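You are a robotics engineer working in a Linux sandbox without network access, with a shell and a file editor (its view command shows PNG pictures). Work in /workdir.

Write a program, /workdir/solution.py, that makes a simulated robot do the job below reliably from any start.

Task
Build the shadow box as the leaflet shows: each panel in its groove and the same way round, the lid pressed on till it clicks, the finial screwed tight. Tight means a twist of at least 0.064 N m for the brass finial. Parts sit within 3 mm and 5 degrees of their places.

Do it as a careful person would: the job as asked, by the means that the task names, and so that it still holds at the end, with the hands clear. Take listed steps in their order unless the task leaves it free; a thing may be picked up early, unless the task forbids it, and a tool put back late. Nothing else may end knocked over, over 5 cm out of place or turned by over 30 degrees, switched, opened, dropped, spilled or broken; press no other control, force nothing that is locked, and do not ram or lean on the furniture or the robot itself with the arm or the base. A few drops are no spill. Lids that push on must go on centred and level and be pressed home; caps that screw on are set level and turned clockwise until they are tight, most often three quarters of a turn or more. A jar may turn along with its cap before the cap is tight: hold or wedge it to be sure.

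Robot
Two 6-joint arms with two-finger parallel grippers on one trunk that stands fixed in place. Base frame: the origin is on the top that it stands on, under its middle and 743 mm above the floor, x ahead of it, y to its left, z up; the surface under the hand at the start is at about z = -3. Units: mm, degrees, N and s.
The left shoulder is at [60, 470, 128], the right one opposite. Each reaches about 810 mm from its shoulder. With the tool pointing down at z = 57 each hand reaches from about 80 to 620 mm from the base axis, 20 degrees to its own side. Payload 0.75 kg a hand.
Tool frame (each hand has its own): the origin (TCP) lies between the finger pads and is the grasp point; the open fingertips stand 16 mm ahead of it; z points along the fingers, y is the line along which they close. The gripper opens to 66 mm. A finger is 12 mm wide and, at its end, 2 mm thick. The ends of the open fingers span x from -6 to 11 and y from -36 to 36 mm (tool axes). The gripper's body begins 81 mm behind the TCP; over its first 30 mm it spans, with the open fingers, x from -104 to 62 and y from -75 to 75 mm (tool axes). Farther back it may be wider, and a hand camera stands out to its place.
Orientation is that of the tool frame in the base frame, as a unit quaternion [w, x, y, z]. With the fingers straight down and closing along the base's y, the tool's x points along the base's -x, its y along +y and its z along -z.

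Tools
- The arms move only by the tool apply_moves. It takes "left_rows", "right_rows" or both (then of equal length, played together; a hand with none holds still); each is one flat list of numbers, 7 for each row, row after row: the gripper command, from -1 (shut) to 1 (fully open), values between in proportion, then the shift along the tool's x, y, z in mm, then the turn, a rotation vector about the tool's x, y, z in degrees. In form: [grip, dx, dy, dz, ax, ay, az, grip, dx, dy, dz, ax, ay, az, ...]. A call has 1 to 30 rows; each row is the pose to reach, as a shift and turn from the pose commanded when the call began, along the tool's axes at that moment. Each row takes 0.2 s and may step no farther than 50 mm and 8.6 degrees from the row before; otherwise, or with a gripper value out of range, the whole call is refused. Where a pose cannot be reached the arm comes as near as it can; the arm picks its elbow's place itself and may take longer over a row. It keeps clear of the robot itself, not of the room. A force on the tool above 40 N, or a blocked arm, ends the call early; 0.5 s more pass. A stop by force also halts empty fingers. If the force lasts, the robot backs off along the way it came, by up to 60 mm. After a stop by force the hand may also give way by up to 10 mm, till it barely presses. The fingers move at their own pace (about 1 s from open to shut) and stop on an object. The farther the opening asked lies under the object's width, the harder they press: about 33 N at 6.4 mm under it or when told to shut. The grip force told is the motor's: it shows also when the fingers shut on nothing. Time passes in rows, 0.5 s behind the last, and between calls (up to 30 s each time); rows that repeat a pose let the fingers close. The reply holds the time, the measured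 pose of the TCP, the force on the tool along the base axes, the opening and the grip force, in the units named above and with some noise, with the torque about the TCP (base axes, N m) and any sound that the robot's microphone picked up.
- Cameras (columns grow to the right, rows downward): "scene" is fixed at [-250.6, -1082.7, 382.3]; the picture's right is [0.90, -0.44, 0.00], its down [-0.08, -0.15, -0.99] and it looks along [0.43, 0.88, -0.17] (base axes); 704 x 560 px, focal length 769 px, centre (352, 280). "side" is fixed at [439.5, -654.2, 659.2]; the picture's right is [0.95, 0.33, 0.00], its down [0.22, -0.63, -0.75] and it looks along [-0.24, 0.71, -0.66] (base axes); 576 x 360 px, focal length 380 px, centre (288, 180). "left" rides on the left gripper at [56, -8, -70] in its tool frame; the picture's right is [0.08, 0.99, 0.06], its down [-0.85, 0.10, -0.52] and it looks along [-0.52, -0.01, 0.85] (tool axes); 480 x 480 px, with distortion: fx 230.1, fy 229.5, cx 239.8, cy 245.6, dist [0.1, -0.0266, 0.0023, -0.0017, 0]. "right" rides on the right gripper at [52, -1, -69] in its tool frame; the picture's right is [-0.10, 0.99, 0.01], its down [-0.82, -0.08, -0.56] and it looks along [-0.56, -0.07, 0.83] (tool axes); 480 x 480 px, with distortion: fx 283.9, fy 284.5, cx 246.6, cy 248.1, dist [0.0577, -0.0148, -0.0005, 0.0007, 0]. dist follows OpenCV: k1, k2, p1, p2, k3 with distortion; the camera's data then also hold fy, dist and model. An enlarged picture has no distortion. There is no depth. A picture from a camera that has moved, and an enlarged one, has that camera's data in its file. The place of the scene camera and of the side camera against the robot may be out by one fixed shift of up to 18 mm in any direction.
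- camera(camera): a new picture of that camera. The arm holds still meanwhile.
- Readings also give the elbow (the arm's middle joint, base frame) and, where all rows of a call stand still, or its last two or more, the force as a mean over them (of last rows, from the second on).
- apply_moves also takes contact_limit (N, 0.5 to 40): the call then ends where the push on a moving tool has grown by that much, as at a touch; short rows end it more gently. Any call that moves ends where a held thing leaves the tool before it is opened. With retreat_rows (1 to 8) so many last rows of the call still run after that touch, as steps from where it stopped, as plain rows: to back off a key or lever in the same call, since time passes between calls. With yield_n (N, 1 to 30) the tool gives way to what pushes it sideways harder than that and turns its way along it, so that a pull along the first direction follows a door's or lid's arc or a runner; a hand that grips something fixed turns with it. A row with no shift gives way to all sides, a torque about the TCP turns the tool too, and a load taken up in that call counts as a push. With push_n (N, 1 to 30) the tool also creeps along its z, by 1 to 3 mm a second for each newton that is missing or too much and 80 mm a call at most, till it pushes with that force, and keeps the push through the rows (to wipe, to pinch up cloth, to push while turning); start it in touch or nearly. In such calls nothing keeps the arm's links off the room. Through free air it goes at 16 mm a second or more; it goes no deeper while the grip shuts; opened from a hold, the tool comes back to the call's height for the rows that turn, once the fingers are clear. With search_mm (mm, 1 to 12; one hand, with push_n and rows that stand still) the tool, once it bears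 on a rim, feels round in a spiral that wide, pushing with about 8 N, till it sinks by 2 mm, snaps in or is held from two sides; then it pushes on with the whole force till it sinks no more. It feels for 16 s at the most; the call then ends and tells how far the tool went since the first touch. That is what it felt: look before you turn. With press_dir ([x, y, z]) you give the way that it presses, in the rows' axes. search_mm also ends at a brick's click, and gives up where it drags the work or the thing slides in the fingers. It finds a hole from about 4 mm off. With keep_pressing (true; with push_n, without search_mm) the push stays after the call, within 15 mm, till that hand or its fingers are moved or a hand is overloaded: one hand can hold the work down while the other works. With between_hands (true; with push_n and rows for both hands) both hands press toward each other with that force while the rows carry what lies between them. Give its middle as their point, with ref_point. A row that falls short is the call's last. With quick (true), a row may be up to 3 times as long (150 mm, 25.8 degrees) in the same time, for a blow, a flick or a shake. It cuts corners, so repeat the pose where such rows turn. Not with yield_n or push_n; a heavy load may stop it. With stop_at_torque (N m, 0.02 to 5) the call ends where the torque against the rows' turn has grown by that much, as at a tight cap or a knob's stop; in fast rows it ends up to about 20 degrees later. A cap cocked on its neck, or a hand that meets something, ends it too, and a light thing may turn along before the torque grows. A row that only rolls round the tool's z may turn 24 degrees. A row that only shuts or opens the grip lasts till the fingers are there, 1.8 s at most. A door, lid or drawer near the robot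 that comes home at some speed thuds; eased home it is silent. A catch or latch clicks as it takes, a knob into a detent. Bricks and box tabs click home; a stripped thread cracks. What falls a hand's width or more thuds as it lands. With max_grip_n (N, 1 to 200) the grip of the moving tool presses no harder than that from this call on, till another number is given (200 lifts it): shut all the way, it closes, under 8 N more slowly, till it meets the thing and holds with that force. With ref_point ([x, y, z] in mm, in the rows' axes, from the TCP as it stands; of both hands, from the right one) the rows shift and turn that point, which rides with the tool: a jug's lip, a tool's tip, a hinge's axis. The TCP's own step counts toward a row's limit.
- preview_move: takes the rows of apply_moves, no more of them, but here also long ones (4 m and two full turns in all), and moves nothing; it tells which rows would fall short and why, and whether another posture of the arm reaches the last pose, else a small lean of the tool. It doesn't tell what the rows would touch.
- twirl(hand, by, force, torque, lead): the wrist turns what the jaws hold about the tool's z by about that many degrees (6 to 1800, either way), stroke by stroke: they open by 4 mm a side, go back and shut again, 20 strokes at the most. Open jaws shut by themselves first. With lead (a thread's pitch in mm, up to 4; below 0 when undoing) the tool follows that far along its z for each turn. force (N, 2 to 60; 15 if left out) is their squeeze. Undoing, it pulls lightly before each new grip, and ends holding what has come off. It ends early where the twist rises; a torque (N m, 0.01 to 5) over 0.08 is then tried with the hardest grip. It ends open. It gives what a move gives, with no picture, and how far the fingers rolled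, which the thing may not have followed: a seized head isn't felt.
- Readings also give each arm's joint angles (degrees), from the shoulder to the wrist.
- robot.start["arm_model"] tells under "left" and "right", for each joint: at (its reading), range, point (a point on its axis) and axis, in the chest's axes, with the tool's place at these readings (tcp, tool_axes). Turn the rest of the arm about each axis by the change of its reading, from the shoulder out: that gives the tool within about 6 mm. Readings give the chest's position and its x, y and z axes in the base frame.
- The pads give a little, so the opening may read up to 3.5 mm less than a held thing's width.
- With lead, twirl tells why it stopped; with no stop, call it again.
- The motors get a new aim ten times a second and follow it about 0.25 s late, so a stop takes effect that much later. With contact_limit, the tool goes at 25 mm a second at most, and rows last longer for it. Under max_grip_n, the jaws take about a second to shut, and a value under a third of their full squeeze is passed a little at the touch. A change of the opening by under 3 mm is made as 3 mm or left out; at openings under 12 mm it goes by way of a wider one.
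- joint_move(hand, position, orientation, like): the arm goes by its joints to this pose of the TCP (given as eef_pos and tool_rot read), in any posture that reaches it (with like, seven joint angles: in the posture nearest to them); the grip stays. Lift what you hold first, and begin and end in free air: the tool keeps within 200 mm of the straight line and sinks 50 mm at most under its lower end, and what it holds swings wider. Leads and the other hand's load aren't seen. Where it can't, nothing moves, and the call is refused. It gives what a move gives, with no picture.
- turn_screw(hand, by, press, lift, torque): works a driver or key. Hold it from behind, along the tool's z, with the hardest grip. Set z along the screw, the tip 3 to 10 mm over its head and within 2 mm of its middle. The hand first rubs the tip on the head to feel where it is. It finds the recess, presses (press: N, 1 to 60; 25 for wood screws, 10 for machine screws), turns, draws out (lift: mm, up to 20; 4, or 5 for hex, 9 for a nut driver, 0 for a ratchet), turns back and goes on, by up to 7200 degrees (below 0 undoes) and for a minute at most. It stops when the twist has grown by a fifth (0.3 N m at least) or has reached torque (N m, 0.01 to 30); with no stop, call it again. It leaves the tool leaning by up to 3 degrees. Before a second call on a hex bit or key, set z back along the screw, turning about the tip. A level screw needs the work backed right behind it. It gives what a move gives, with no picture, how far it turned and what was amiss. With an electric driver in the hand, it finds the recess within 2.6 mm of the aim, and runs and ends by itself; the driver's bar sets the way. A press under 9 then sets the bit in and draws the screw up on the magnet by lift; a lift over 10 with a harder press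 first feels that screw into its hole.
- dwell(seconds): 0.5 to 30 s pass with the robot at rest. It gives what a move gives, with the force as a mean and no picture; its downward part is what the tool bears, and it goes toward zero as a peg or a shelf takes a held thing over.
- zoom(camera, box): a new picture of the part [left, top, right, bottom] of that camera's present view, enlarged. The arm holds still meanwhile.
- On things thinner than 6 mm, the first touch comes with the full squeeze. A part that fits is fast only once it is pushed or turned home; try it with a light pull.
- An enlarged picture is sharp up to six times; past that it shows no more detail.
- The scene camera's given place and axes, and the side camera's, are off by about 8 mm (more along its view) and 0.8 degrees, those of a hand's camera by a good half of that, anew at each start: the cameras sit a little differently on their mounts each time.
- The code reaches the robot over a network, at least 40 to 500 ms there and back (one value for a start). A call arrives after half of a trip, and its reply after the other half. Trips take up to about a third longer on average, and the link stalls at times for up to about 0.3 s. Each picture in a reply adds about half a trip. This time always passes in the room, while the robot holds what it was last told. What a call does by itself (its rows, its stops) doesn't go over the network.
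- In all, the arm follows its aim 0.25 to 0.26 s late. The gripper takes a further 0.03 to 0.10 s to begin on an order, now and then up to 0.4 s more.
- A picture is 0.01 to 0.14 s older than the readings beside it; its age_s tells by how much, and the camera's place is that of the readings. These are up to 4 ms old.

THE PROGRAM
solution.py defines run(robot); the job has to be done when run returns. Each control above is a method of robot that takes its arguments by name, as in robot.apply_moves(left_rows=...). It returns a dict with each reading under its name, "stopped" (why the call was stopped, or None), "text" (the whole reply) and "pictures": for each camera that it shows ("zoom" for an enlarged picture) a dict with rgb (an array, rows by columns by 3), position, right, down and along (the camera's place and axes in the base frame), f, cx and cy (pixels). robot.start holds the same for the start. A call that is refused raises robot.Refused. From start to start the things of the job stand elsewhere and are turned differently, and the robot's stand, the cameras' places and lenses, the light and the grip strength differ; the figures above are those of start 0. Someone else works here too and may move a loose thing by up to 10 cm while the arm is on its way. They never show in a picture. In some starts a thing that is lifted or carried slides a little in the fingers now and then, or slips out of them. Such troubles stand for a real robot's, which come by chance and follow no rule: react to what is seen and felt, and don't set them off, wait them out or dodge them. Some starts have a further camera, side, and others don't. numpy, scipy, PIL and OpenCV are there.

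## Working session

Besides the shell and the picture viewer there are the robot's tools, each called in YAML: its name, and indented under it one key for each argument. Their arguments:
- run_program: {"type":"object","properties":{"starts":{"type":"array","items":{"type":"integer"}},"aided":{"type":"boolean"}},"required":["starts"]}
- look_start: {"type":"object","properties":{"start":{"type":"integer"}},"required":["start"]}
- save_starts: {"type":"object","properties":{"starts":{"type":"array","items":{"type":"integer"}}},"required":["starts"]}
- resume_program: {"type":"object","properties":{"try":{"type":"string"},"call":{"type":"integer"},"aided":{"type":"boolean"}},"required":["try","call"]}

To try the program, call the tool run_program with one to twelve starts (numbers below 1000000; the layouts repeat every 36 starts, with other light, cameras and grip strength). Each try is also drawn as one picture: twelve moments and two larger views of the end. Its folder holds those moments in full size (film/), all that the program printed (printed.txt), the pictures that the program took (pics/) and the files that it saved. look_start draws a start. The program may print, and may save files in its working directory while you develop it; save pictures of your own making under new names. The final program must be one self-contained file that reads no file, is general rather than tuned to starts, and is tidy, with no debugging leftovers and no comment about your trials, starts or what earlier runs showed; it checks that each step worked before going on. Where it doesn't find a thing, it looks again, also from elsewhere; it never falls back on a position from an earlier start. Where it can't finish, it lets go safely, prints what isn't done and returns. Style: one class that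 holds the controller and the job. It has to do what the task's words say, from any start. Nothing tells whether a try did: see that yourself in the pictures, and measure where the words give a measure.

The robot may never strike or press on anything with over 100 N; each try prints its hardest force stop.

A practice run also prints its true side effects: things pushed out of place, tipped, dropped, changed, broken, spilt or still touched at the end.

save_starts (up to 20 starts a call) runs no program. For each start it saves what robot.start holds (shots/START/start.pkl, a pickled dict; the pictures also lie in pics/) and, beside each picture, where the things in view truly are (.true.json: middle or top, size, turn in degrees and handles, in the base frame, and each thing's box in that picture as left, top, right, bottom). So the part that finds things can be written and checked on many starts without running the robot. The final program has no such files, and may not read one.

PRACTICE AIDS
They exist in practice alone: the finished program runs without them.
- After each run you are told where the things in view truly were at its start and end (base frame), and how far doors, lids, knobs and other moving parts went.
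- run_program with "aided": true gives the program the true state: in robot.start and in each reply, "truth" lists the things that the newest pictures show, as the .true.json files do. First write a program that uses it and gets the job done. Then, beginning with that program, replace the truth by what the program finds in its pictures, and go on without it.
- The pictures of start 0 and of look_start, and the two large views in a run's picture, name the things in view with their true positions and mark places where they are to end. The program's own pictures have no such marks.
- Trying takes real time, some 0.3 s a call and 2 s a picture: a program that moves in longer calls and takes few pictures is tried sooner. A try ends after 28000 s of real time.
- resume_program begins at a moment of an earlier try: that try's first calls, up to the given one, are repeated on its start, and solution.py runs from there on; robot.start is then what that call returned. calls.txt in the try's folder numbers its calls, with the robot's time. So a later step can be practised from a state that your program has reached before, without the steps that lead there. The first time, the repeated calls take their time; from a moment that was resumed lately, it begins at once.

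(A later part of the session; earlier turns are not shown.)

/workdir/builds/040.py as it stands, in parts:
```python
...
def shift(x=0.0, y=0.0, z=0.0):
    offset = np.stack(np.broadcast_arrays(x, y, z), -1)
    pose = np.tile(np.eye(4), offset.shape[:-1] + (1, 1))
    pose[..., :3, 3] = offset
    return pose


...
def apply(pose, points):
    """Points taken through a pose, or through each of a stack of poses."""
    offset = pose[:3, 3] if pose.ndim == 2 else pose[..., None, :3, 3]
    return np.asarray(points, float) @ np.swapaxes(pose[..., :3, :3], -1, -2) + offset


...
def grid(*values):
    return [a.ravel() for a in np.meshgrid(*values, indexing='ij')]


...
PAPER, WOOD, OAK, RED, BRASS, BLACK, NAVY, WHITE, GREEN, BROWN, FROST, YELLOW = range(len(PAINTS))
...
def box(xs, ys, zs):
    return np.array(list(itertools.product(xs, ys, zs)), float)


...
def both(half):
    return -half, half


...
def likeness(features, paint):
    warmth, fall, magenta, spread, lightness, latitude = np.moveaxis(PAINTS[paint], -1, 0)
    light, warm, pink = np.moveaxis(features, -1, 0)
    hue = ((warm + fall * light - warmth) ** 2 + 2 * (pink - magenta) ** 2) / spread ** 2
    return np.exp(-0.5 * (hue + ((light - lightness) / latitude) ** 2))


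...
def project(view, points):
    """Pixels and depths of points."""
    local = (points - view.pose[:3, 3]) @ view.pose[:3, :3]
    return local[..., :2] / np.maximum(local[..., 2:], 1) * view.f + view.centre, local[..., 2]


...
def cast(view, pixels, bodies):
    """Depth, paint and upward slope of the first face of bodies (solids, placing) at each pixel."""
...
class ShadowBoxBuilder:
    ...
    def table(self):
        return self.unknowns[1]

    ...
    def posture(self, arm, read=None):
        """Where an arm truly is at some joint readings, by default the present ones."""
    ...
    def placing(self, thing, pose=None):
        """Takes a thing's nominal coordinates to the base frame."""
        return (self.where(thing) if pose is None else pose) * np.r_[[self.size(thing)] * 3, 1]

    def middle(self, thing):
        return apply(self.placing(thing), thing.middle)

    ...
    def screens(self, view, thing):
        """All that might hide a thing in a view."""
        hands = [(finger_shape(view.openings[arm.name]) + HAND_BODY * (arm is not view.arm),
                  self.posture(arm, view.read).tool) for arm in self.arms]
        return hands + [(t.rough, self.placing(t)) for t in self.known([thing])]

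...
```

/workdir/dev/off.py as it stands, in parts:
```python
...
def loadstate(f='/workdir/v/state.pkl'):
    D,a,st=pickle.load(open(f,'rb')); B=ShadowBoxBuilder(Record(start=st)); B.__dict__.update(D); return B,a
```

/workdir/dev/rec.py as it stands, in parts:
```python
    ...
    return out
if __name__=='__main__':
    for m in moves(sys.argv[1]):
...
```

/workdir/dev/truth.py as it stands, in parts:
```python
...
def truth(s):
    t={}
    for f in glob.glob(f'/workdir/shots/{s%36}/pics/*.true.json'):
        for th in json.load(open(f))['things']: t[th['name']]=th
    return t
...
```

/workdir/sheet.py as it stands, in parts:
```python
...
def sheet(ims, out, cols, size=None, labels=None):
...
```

run_program:
  starts: [140,142,143,144,145,146,147,148,149]
  aided: true

```text
start 140: the program ran to its end; ended at 640 s after 319 calls; force stops 0; side effects: none; picture: runs/040_start140/film.png
truly, at the start (base frame, mm): grooved case middle [347.0, 71.0, 50.0], turned 35.0 degrees; sky panel middle [352.0, 345.0, 46.0], turned -79.0 degrees; hills panel middle [303.0, 336.0, 47.0], turned 100.0 degrees; village panel middle [438.0, -180.0, 46.0], turned 93.0 degrees; forest panel middle [398.0, -182.0, 46.0], turned 93.0 degrees; stag panel middle [401.0, 354.0, 47.0], turned 100.0 degrees; clear pane middle [478.0, -178.0, 46.0], turned -87.0 degrees; gabled lid middle [272.0, -240.0, 27.0], turned -71.0 degrees; brass finial middle [170.0, 324.0, 3.0], turned -159.0 degrees; slotted board middle [327.0, 340.0, 1.0], turned -80.0 degrees; panel board middle [393.0, -182.0, 1.0], turned -87.0 degrees; shadow box leaflet middle [610.0, -3.0, 125.0], turned -87.0 degrees
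truly, at the end (base frame, mm): grooved case middle [188.0, 16.0, 50.0], turned 0.0 degrees; sky panel middle [234.0, 124.0, 1.0], turned -20.0 degrees; hills panel middle [345.0, 344.0, 10.0], turned 100.0 degrees; village panel middle [418.0, -182.0, 53.0], turned 93.0 degrees; forest panel middle [394.0, -182.0, 46.0], turned 93.0 degrees; stag panel middle [398.0, 355.0, 47.0], turned 101.0 degrees; clear pane middle [127.0, -91.0, 2.0], turned 34.0 degrees; gabled lid middle [271.0, -241.0, 27.0], turned -71.0 degrees; brass finial middle [170.0, 324.0, 3.0], turned -159.0 degrees; slotted board middle [324.0, 341.0, 1.0], turned -79.0 degrees; panel board middle [392.0, -182.0, 1.0], turned -87.0 degrees
sky p [254.  94. 186.] [-20.  30.   6.] 82
hills [305. 329. 101.] [42. 15. 15.] 90
villa [ 438. -187.  171.] [-18.   5.  58.] 22
stag  [402. 347. 137.] [-4.  8. 52.] 1
clear [193. -17. 181.] [-66. -74.   7.] 85

start 142: the program ran to its end; ended at 630 s after 312 calls; force stops 0; side effects: none; picture: runs/040_start142/film.png
truly, at the start (base frame, mm): grooved case middle [246.0, 11.0, 57.0], turned 126.0 degrees; sky panel middle [274.0, -297.0, 53.0], turned 69.0 degrees; hills panel middle [250.0, 248.0, 53.0], turned 77.0 degrees; village panel middle [347.0, 226.0, 53.0], turned 78.0 degrees; forest panel middle [237.0, -283.0, 53.0], turned 69.0 degrees; stag panel middle [200.0, -269.0, 53.0], turned 69.0 degrees; clear pane middle [298.0, 237.0, 53.0], turned 78.0 degrees; gabled lid middle [87.0, -197.0, 39.0], turned 122.0 degrees; brass finial middle [208.0, 322.0, 25.0], turned -111.0 degrees; shadow box leaflet middle [472.0, -47.0, 133.0], turned -100.0 degrees; slotted board middle [274.0, 242.0, 8.0], turned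 -102.0 degrees; panel board middle [196.0, -267.0, 8.0], turned -111.0 degrees
truly, at the end (base frame, mm): grooved case middle [193.0, 0.0, 57.0], turned -179.0 degrees; sky panel middle [277.0, -131.0, 10.0], turned 117.0 degrees; hills panel middle [244.0, 251.0, 59.0], turned 78.0 degrees; village panel middle [306.0, 72.0, 12.0], turned 147.0 degrees; forest panel middle [197.0, -9.0, 126.0], turned 173.0 degrees; stag panel middle [202.0, -271.0, 53.0], turned 69.0 degrees; clear pane middle [342.0, 242.0, 17.0], turned 79.0 degrees; gabled lid middle [86.0, -198.0, 39.0], turned 122.0 degrees; brass finial middle [205.0, 323.0, 25.0], turned -111.0 degrees; slotted board middle [271.0, 244.0, 8.0], turned -103.0 degrees; panel board middle [195.0, -268.0, 8.0], turned -111.0 degrees; shadow box leaflet middle [472.0, -47.0, 133.0], turned -100.0 degrees
sky p [240. -95. 195.] [ 38. -36.   8.] 95
hills [248. 248. 135.] [-1.  2. 57.] 6
villa [293. 105. 194.] [ 14. -34.  10.] 87
out of reach for the right arm
stag  [ 197. -270.  182.] [ 5. -1. 51.] 4
clear [289. 238. 177.] [53.  4. 15.] 90

start 143: the program ran to its end; ended at 724 s after 380 calls; force stops 0; side effects: none; picture: runs/040_start143/film.png
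truly, at the start (base frame, mm): grooved case middle [211.0, 83.0, 52.0], turned 165.0 degrees; sky panel middle [192.0, -277.0, 49.0], turned 68.0 degrees; hills panel middle [122.0, -248.0, 49.0], turned 68.0 degrees; village panel middle [235.0, 235.0, 49.0], turned 75.0 degrees; forest panel middle [157.0, -263.0, 49.0], turned 68.0 degrees; stag panel middle [327.0, 211.0, 49.0], turned 75.0 degrees; clear pane middle [281.0, 223.0, 49.0], turned 75.0 degrees; gabled lid middle [52.0, -207.0, 38.0], turned -105.0 degrees; brass finial middle [131.0, 299.0, 8.0], turned -156.0 degrees; shadow box leaflet middle [444.0, -74.0, 131.0], turned -104.0 degrees; slotted board middle [258.0, 229.0, 6.0], turned -105.0 degrees; panel board middle [117.0, -247.0, 6.0], turned -112.0 degrees
truly, at the end (base frame, mm): grooved case middle [204.0, 0.0, 52.0], turned 180.0 degrees; sky panel middle [197.0, -281.0, 49.0], turned 68.0 degrees; hills panel middle [140.0, -258.0, 55.0], turned 68.0 degrees; village panel middle [230.0, 238.0, 49.0], turned 75.0 degrees; forest panel middle [161.0, -267.0, 49.0], turned 68.0 degrees; stag panel middle [322.0, 213.0, 49.0], turned 75.0 degrees; clear pane middle [205.0, 26.0, 58.0], turned 180.0 degrees; gabled lid middle [54.0, -209.0, 38.0], turned -105.0 degrees; brass finial middle [131.0, 299.0, 8.0], turned -156.0 degrees; panel board middle [119.0, -249.0, 6.0], turned -112.0 degrees; shadow box leaflet middle [444.0, -74.0, 131.0], turned -104.0 degrees; slotted board middle [256.0, 231.0, 6.0], turned -105.0 degrees
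a: the case was not seen well enough
sky p [ 189. -279.  152.] [ 6.  0. 49.] 4
hills [ 118. -250.  152.] [19. -7. 56.] 28
villa [232. 237. 117.] [ 1. -1. 49.] 3
stag  [323. 212. 117.] [ 0. -0. 49.] 4
clear [196.  28. 177.] [ 9. -2. 58.] 0

start 144: the program ran to its end; ended at 639 s after 338 calls; force stops 0; side effects: none; picture: runs/040_start144/film.png
truly, at the start (base frame, mm): grooved case middle [210.0, -29.0, 51.0], turned -51.0 degrees; sky panel middle [403.0, -266.0, 48.0], turned 97.0 degrees; hills panel middle [280.0, 269.0, 48.0], turned -94.0 degrees; village panel middle [375.0, 262.0, 48.0], turned 86.0 degrees; forest panel middle [365.0, -270.0, 48.0], turned 97.0 degrees; stag panel middle [327.0, -275.0, 48.0], turned -83.0 degrees; clear pane middle [328.0, 266.0, 48.0], turned 86.0 degrees; gabled lid middle [275.0, -294.0, 37.0], turned 97.0 degrees; brass finial middle [155.0, 252.0, 6.0], turned 120.0 degrees; shadow box leaflet middle [540.0, 2.0, 129.0], turned -91.0 degrees; panel board middle [322.0, -275.0, 4.0], turned -83.0 degrees; slotted board middle [304.0, 267.0, 4.0], turned -94.0 degrees
truly, at the end (base frame, mm): grooved case middle [188.0, -1.0, 51.0], turned 180.0 degrees; sky panel middle [401.0, -266.0, 48.0], turned 97.0 degrees; hills panel middle [277.0, 271.0, 48.0], turned -95.0 degrees; village panel middle [369.0, 263.0, 48.0], turned 85.0 degrees; forest panel middle [181.0, 4.0, 119.0], turned -179.0 degrees; stag panel middle [326.0, -275.0, 48.0], turned -83.0 degrees; clear pane middle [322.0, 268.0, 48.0], turned 85.0 degrees; gabled lid middle [274.0, -294.0, 37.0], turned 97.0 degrees; brass finial middle [155.0, 252.0, 6.0], turned 120.0 degrees; slotted board middle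 [301.0, 269.0, 4.0], turned -95.0 degrees; panel board middle [321.0, -276.0, 4.0], turned -83.0 degrees; shadow box leaflet middle [540.0, 2.0, 129.0], turned -91.0 degrees
c: the case is not where it was put
sky p [ 405. -267.  103.] [-3.  1. 50.] 0
hills [282. 270. 117.] [-3.  0. 50.] 1
villa [376. 262.  91.] [-5.  0. 50.] 4
fores [183.   4. 173.] [ -2.   0. 121.] 38
stag  [ 328. -277.   93.] [-2.  2. 50.] 0
clear [327. 266. 160.] [-5.  2. 50.] 4

start 145: the program ran to its end; ended at 740 s after 328 calls; force stops 1, the hardest at 46 N; side effects: shadow village is still touched; shadow pane is still touched; picture: runs/040_start145/film.png
truly, at the start (base frame, mm): grooved case middle [233.0, 30.0, 52.0], turned -94.0 degrees; sky panel middle [350.0, 234.0, 49.0], turned -105.0 degrees; hills panel middle [306.0, 247.0, 49.0], turned -106.0 degrees; village panel middle [300.0, -273.0, 49.0], turned -95.0 degrees; forest panel middle [263.0, -269.0, 49.0], turned -95.0 degrees; stag panel middle [395.0, 222.0, 49.0], turned -105.0 degrees; clear pane middle [337.0, -276.0, 49.0], turned -95.0 degrees; gabled lid middle [176.0, -279.0, 37.0], turned -91.0 degrees; brass finial middle [193.0, 302.0, 8.0], turned -11.0 degrees; shadow box leaflet middle [519.0, -101.0, 131.0], turned -104.0 degrees; slotted board middle [328.0, 240.0, 6.0], turned -105.0 degrees; panel board middle [259.0, -269.0, 6.0], turned -95.0 degrees
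truly, at the end (base frame, mm): grooved case middle [200.0, 0.0, 52.0], turned 0.0 degrees; sky panel middle [376.0, 17.0, 0.0], turned 102.0 degrees; hills panel middle [316.0, 62.0, 8.0], turned -40.0 degrees; village panel middle [316.0, -274.0, 49.0], turned -94.0 degrees; forest panel middle [229.0, -69.0, 9.0], turned -27.0 degrees; stag panel middle [276.0, 92.0, 10.0], turned 9.0 degrees; clear pane middle [359.0, -277.0, 49.0], turned -94.0 degrees; gabled lid middle [195.0, -283.0, 37.0], turned -90.0 degrees; brass finial middle [193.0, 302.0, 8.0], turned -11.0 degrees; panel board middle [278.0, -271.0, 6.0], turned -94.0 degrees; shadow box leaflet middle [519.0, -101.0, 131.0], turned -104.0 degrees; slotted board middle [326.0, 241.0, 6.0], turned -106.0 degrees
c: the case is not between the fingers
sky p [334. 186. 179.] [  40. -168.    2.] 90
hills [262.  91. 185.] [ 37. -45.  42.] 36
villa [ 301. -274.   93.] [-0.  1. 51.] 2
fores [229. -41. 183.] [  0. -28.  11.] 83
stag  [372. 163. 180.] [-96. -71.  12.] 84
stopped in row 6 (right hand): the force on the tool passed its limit at 46 N (the readings are from after the stop); the commanded pose is now the measured one

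start 146: the program ran to its end; ended at 607 s after 319 calls; force stops 0; side effects: none; picture: runs/040_start146/film.png
truly, at the start (base frame, mm): grooved case middle [160.0, 20.0, 48.0], turned -82.0 degrees; sky panel middle [156.0, -214.0, 45.0], turned -94.0 degrees; hills panel middle [192.0, 299.0, 45.0], turned -68.0 degrees; village panel middle [231.0, -219.0, 45.0], turned 86.0 degrees; forest panel middle [149.0, 281.0, 45.0], turned -68.0 degrees; stag panel middle [105.0, 263.0, 45.0], turned 112.0 degrees; clear pane middle [194.0, -217.0, 45.0], turned -94.0 degrees; gabled lid middle [66.0, -216.0, 34.0], turned 6.0 degrees; brass finial middle [41.0, 306.0, 18.0], turned 68.0 degrees; shadow box leaflet middle [403.0, 128.0, 127.0], turned -96.0 degrees; four-hook tree half middle [290.0, -780.0, 94.0], turned -89.0 degrees; two-hook tree half middle [213.0, -761.0, 99.0], turned -89.0 degrees; slotted board middle [127.0, 272.0, 2.0], turned -68.0 degrees; tree board middle [252.0, -765.0, 2.0], turned -89.0 degrees; panel board middle [152.0, -214.0, 2.0], turned -94.0 degrees
truly, at the end (base frame, mm): grooved case middle [168.0, -7.0, 48.0], turned 1.0 degrees; sky panel middle [184.0, -54.0, 8.0], turned -82.0 degrees; hills panel middle [194.0, 302.0, 45.0], turned -67.0 degrees; village panel middle [233.0, -226.0, 51.0], turned 86.0 degrees; forest panel middle [121.0, 258.0, 54.0], turned -67.0 degrees; stag panel middle [102.0, 264.0, 45.0], turned 113.0 degrees; clear pane middle [169.0, -33.0, 57.0], turned 1.0 degrees; gabled lid middle [65.0, -218.0, 34.0], turned 5.0 degrees; brass finial middle [40.0, 307.0, 18.0], turned 68.0 degrees; panel board middle [151.0, -216.0, 2.0], turned -94.0 degrees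; shadow box leaflet middle [403.0, 128.0, 127.0], turned -96.0 degrees; slotted board middle [126.0, 274.0, 2.0], turned -67.0 degrees
sky p [174.   3. 179.] [ 27. -42.  54.] 35
hills [196. 298.  98.] [-2.  3. 50.] 4
villa [ 231. -221.  158.] [ 2. -4. 56.] 7
fores [150. 281. 131.] [-27. -22.  58.] 24
clear [174. -33. 168.] [-5.  0. 62.] 0

start 147: the program ran to its end; ended at 653 s after 324 calls; force stops 0; side effects: none; picture: runs/040_start147/film.png
truly, at the start (base frame, mm): grooved case middle [299.0, 51.0, 57.0], turned -28.0 degrees; sky panel middle [393.0, -177.0, 53.0], turned 97.0 degrees; hills panel middle [309.0, -188.0, 53.0], turned 97.0 degrees; village panel middle [332.0, 306.0, 53.0], turned 98.0 degrees; forest panel middle [351.0, -182.0, 53.0], turned 97.0 degrees; stag panel middle [227.0, 291.0, 53.0], turned 98.0 degrees; clear pane middle [279.0, 298.0, 53.0], turned 98.0 degrees; gabled lid middle [239.0, -291.0, 37.0], turned -58.0 degrees; brass finial middle [93.0, 286.0, 7.0], turned -171.0 degrees; shadow box leaflet middle [521.0, 50.0, 129.0], turned -86.0 degrees; slotted board middle [253.0, 294.0, 5.0], turned -82.0 degrees; panel board middle [304.0, -188.0, 5.0], turned -83.0 degrees
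truly, at the end (base frame, mm): grooved case middle [186.0, -3.0, 57.0], turned 180.0 degrees; sky panel middle [186.0, -32.0, 63.0], turned 180.0 degrees; hills panel middle [335.0, -186.0, 62.0], turned 97.0 degrees; village panel middle [333.0, 307.0, 53.0], turned 98.0 degrees; forest panel middle [354.0, -182.0, 53.0], turned 97.0 degrees; stag panel middle [197.0, 14.0, 132.0], turned -179.0 degrees; clear pane middle [280.0, 274.0, 15.0], turned 98.0 degrees; gabled lid middle [239.0, -292.0, 37.0], turned -58.0 degrees; brass finial middle [93.0, 286.0, 7.0], turned -171.0 degrees; slotted board middle [251.0, 295.0, 5.0], turned -82.0 degrees; panel board middle [303.0, -188.0, 5.0], turned -83.0 degrees
sky p [186. -30. 181.] [-0. -2. 64.] 0
hills [ 311. -182.  116.] [24. -4. 63.] 23
villa [334. 309. 111.] [ 0. -3. 54.] 4
stag  [184.  17. 189.] [ 13.  -3. 133.] 41
clear [286. 240. 195.] [-6. 34. 16.] 90

start 148: the program ran to its end; ended at 682 s after 322 calls; force stops 0; side effects: none; picture: runs/040_start148/film.png
truly, at the start (base frame, mm): grooved case middle [226.0, -9.0, 52.0], turned 116.0 degrees; sky panel middle [308.0, -279.0, 49.0], turned 85.0 degrees; hills panel middle [233.0, -272.0, 49.0], turned 85.0 degrees; village panel middle [191.0, 264.0, 49.0], turned 54.0 degrees; forest panel middle [271.0, -275.0, 49.0], turned 85.0 degrees; stag panel middle [268.0, 210.0, 49.0], turned 54.0 degrees; clear pane middle [229.0, 237.0, 49.0], turned 54.0 degrees; gabled lid middle [152.0, -300.0, 37.0], turned -93.0 degrees; brass finial middle [116.0, 306.0, 12.0], turned 104.0 degrees; shadow box leaflet middle [482.0, 6.0, 131.0], turned -91.0 degrees; slotted board middle [210.0, 251.0, 5.0], turned -126.0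 degrees; panel board middle [229.0, -272.0, 5.0], turned -95.0 degrees
truly, at the end (base frame, mm): grooved case middle [212.0, -1.0, 52.0], turned 180.0 degrees; sky panel middle [303.0, -279.0, 49.0], turned 85.0 degrees; hills panel middle [208.0, -13.0, 118.0], turned 165.0 degrees; village panel middle [192.0, 270.0, 54.0], turned 53.0 degrees; forest panel middle [218.0, -29.0, 121.0], turned 175.0 degrees; stag panel middle [287.0, 37.0, 56.0], turned -142.0 degrees; clear pane middle [302.0, 183.0, 10.0], turned 53.0 degrees; gabled lid middle [150.0, -300.0, 37.0], turned -94.0 degrees; brass finial middle [113.0, 309.0, 14.0], turned 115.0 degrees; slotted board middle [207.0, 255.0, 5.0], turned -127.0 degrees; panel board middle [226.0, -273.0, 5.0], turned -95.0 degrees; shadow box leaflet middle [482.0, 6.0, 131.0], turned -91.0 degrees
c: the case is not where it was put
sky p [ 305. -278.  152.] [-1. -0. 49.] 4
hills [206. -17. 176.] [  3.   2. 119.] 34
villa [188. 264. 159.] [ 7.  2. 54.] 6
dev drop
stag  [246. 102. 186.] [ 41. -65.  56.] 90
clear [225. 239. 136.] [ 77. -56.  10.] 103

start 149: the program ran to its end; ended at 619 s after 323 calls; force stops 0; side effects: none; picture: runs/040_start149/film.png
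truly, at the start (base frame, mm): grooved case middle [321.0, 47.0, 54.0], turned -68.0 degrees; sky panel middle [337.0, -286.0, 51.0], turned 60.0 degrees; hills panel middle [266.0, -245.0, 51.0], turned 60.0 degrees; village panel middle [322.0, 322.0, 51.0], turned 105.0 degrees; forest panel middle [372.0, 336.0, 51.0], turned -75.0 degrees; stag panel middle [421.0, 349.0, 51.0], turned 105.0 degrees; clear pane middle [302.0, -266.0, 51.0], turned -120.0 degrees; gabled lid middle [172.0, -200.0, 39.0], turned 57.0 degrees; brass finial middle [192.0, 337.0, 5.0], turned -147.0 degrees; panel board middle [262.0, -242.0, 4.0], turned -120.0 degrees; slotted board middle [347.0, 329.0, 4.0], turned -75.0 degrees; shadow box leaflet middle [543.0, 8.0, 128.0], turned -96.0 degrees
truly, at the end (base frame, mm): grooved case middle [180.0, -13.0, 54.0], turned -179.0 degrees; sky panel middle [380.0, -198.0, 13.0], turned 94.0 degrees; hills panel middle [234.0, -141.0, 28.0], turned 110.0 degrees; village panel middle [325.0, 322.0, 51.0], turned 106.0 degrees; forest panel middle [356.0, 44.0, -3.0], turned -155.0 degrees; stag panel middle [227.0, 39.0, 47.0], turned -179.0 degrees; clear pane middle [356.0, -265.0, 17.0], turned -112.0 degrees; gabled lid middle [170.0, -200.0, 39.0], turned 57.0 degrees; brass finial middle [192.0, 337.0, 5.0], turned -147.0 degrees; panel board middle [260.0, -243.0, 4.0], turned -120.0 degrees; slotted board middle [347.0, 329.0, 4.0], turned -74.0 degrees; tree board middle [303.0, -742.0, 4.0], turned -97.0 degrees
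sky p [ 320. -224.  187.] [70. 26. 23.] 82
hills [ 246. -136.  195.] [-12.  -5.  30.] 70
villa [325. 323. 104.] [-0. -1. 53.] 4
fores [242.  39. 195.] [114.   5.  -1.] 90
stag  [175.   5. 191.] [52. 34. 49.] 15
clear [ 297. -266.  107.] [59.  1. 19.] 90
```

```bash
cd /workdir; cat > v/t.py <<'E'
from off import *
ims=[];L=[]
for f in sorted(glob.glob('runs/040_*/drop*.pkl')):
    B,(p,V,at)=loadstate(f); t=B.truth[p.name]; c=np.array(t['centre'])
    if t['tilt']<5 and c[2]-B.table<55: continue
    best=max(V,key=lambda v:cast(v,project(v,c+np.random.default_rng(0).normal(size=(99,3))*30)[0],B.screens(v,p)[:1])[0].mean())
    u=project(best,c)[0]; r=best.f*.33; im=cv2.getRectSubPix(best.rgb[:,:,::-1].copy(),(int(2*r),)*2,tuple(u)); ims.append(im); L.append(f[14:17]+' '+f[22:25]+' '+p.name[:5])
sheet(ims,'v/a.png',7,(240,240),L); print(len(ims))
E
./py v/t.py
```

```text
32
```

View /workdir/v/a.png

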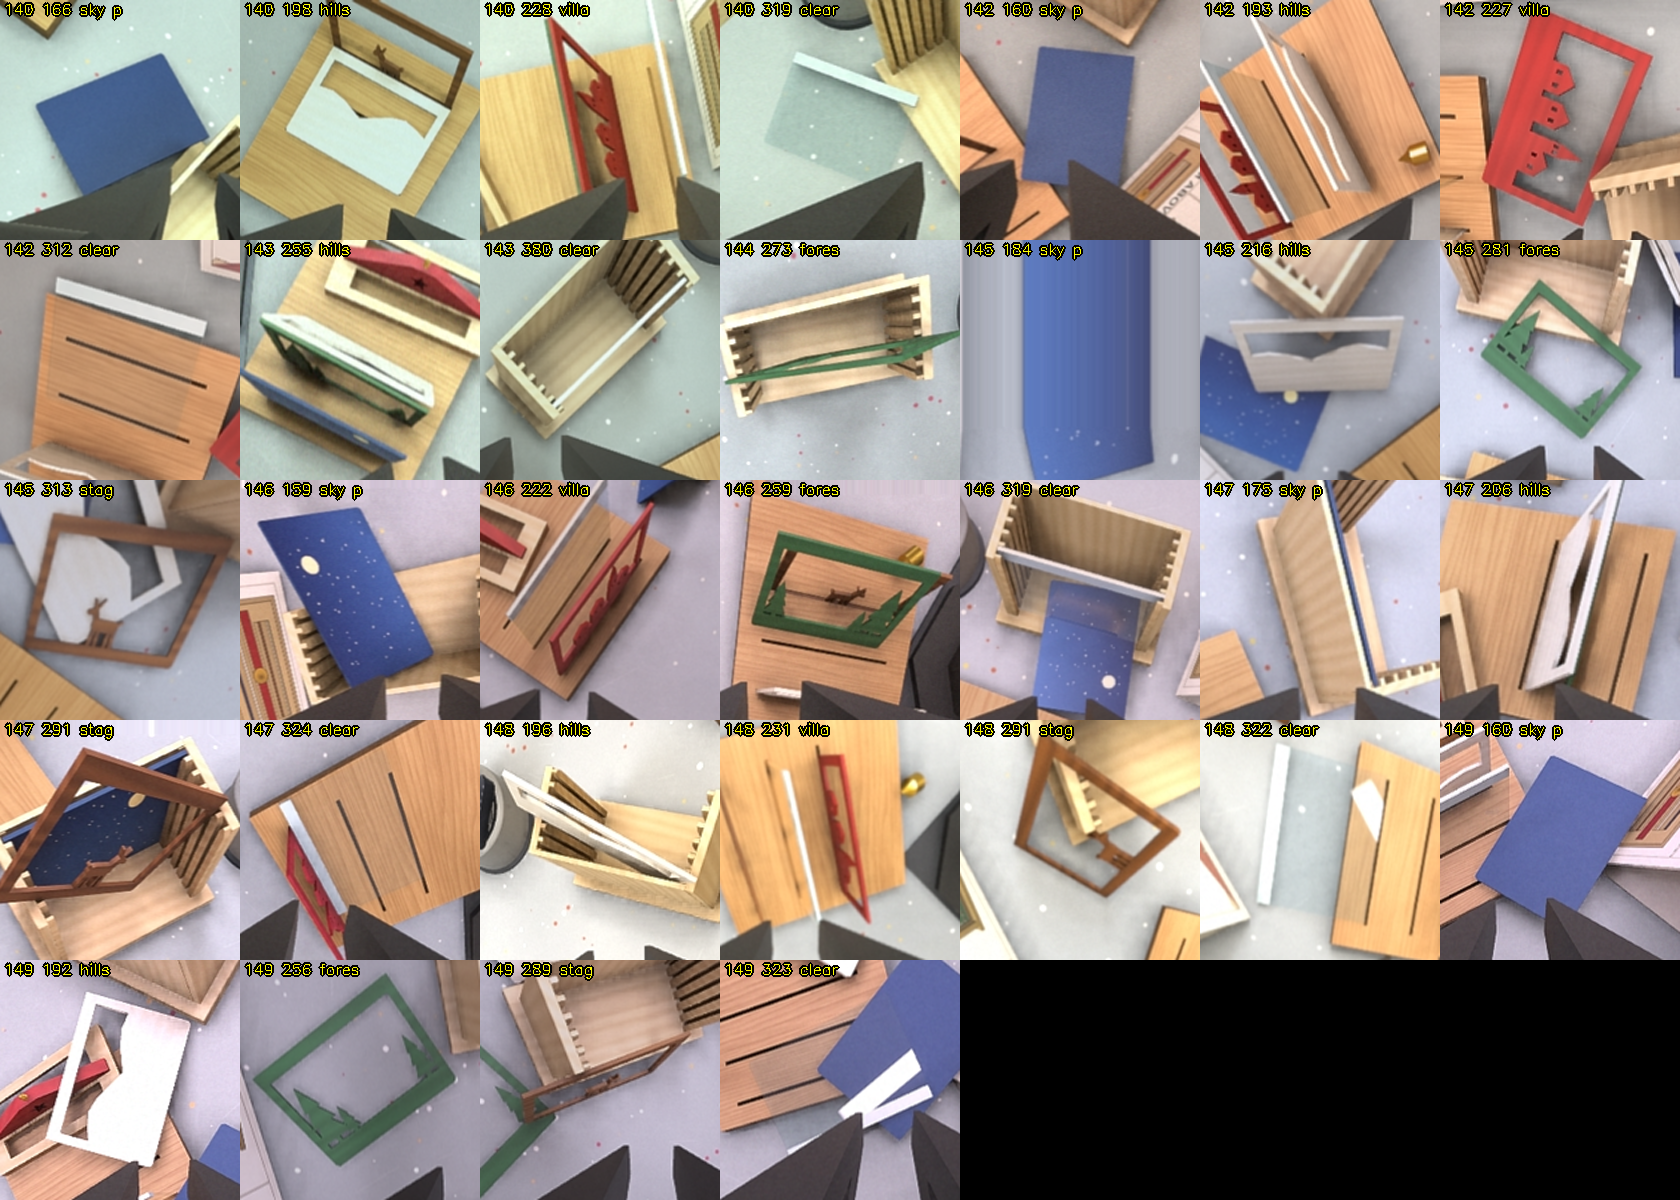

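```bash
cd /workdir
cat > v/f.py <<'E'
from off import *
cv2.setNumThreads(1)
def rim(inset,n=10):
    c=box(both(70-inset),[0],(-inset,inset-100))[[0,2,3,1,0]]
    return np.linspace(c[:-1],c[1:],n,endpoint=False,axis=1)
def sample(view,image,points):
    return cv2.remap(image,project(view,points)[0].astype(np.float32),None,cv2.INTER_LINEAR)
def novel(B,v,p):
    v.pose=B.posture(v.arm,v.read).camera
    paint=p.solids[0].paint
    L=likeness(v.features,paint)
    if paint==FROST: L*=np.clip(v.features[...,0]/.3,0,1)
    L*=1-np.exp(-.5*((v.features/[.2,.07,.05])**2).sum(-1))
    pix=np.c_[tuple(grid(*[np.arange(2,480,4)]*2)[::-1]]
    seen=cast(v,pix,B.screens(v,p))[1].reshape(120,120)
    L*=cv2.resize(1.-np.isin(seen,(BLACK,WHITE,FROST,paint)),(480,480))
    return L.astype(np.float32)
def search(B,p,V,at):
    R=B.random; N=30000
    probes=(rim(5)[0] if p.name=='clear pane' else rim(5).reshape(-1,3))
    mid=probes.mean(0); probes=(probes-mid)*B.scale
    Ls=[novel(B,v,p) for v in V]
    def jitter(poses,n,mm,rad):
        out=np.repeat(poses[:,None],n,1)
        out[...,:3,3]+=R.normal(size=out.shape[:2]+(3,))*mm
        out[...,:3,:3]=Rotation.from_rotvec(R.normal(size=(len(poses)*n,3))*rad).as_matrix().reshape(-1,n,3,3)@out[...,:3,:3]
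        out[:,0]=poses
        return out
    poses=jitter(shift(*at[:2],B.table+50)[None],N,(70,70,35),9)[0]
    for blur,keep in (14,1000),(9,400),(5,200),(3,100):
        maps=[cv2.GaussianBlur(L,(0,0),blur*v.f/370)-cv2.GaussianBlur(L,(0,0),2.5*blur*v.f/370) for L,v in zip(Ls,V)]
        def score(P):
            pts=apply(P.reshape(-1,4,4),probes)
            s=np.array([sample(v,m,pts) for v,m in zip(V,maps)])
            return (np.tanh(s*10).mean((0,2))-np.maximum(B.table-3-pts[...,2].min(1),0)/100).reshape(P.shape[:-2])
        poses=poses[np.argsort(-score(poses))[:keep]]
        for k in 1,.8,.6,.4,.3:
            J=jitter(poses,20,.7*blur*k,.7*blur*k/55); poses=J[np.arange(len(J)),score(J).argmax(1)]
    s=score(poses); o=np.argsort(-s)
    return poses[o]@shift(*-mid*B.scale),s[o],Ls
def data():
    for f in sorted(glob.glob('/workdir/runs/040_*/drop*.pkl')):
        B,(p,V,at)=loadstate(f)
        for v in V: v.features=v.features.astype(np.float32)
        yield f[-15:-12]+' '+f[-7:-4]+' '+p.name[:5],B,p,V,at,np.array(B.truth[p.name]['centre'])
def crop(B,p,V,c,pose):
    best=max(V,key=lambda v:cast(v,project(v,c+np.random.default_rng(0).normal(size=(99,3))*30)[0],B.screens(v,p)[:1])[0].mean()-50*max(0,np.abs(project(v,c)[0]-240).max()-180))
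    u=project(best,c)[0]; r=best.f*.33; im=cv2.getRectSubPix(best.rgb[:,:,::-1].copy(),(int(2*r),)*2,tuple(u)); k=200/len(im); im=cv2.resize(im,(200,200))
    q=((project(best,apply(B.placing(p,pose),rim(0,1)[:,0]))[0]-u)*k+99.5)
    cv2.polylines(im,[(q*8).astype(np.int32)],True,(255,0,255),1,cv2.LINE_AA,3); cv2.circle(im,tuple(q[0].astype(int).tolist()),3,(0,255,0),-1);cv2.circle(im,tuple(q[1].astype(int).tolist()),3,(255,255,0),-1)
    return im
if __name__=='__main__':
    ims=[];L=[]
    for name,B,p,V,at,c in data():
        t=time.time(); P,s,Ls=search(B,p,V,at)
        d=norm(apply(B.placing(p,P),p.middle[None])[:,0]-c,axis=1)
        if p.name=='clear pane': l=apply(inv(P),c[None])[:,0]; d=np.hypot(l[:,0],np.hypot(l[:,1],l[:,2]+5)-45*B.scale)
        k=np.flatnonzero(d<10)
        if not len(k) or k[0]:
            print(name,f'{time.time()-t:.1f}s',d[0].round(),s[0].round(2),(k[0],s[k[0]].round(2)) if len(k) else None,len(k))
            ims.append(crop(B,p,V,c,P[0])); L.append(name)
    sheet(ims,'v/a.png',7,(200,200),L)
E
./py v/f.py
```

```text
  File "/workdir/v/f.py", line 14
    pix=np.c_[tuple(grid(*[np.arange(2,480,4)]*2)[::-1]]
                                                       ^
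SyntaxError: closing parenthesis ']' does not match opening parenthesis '('
```

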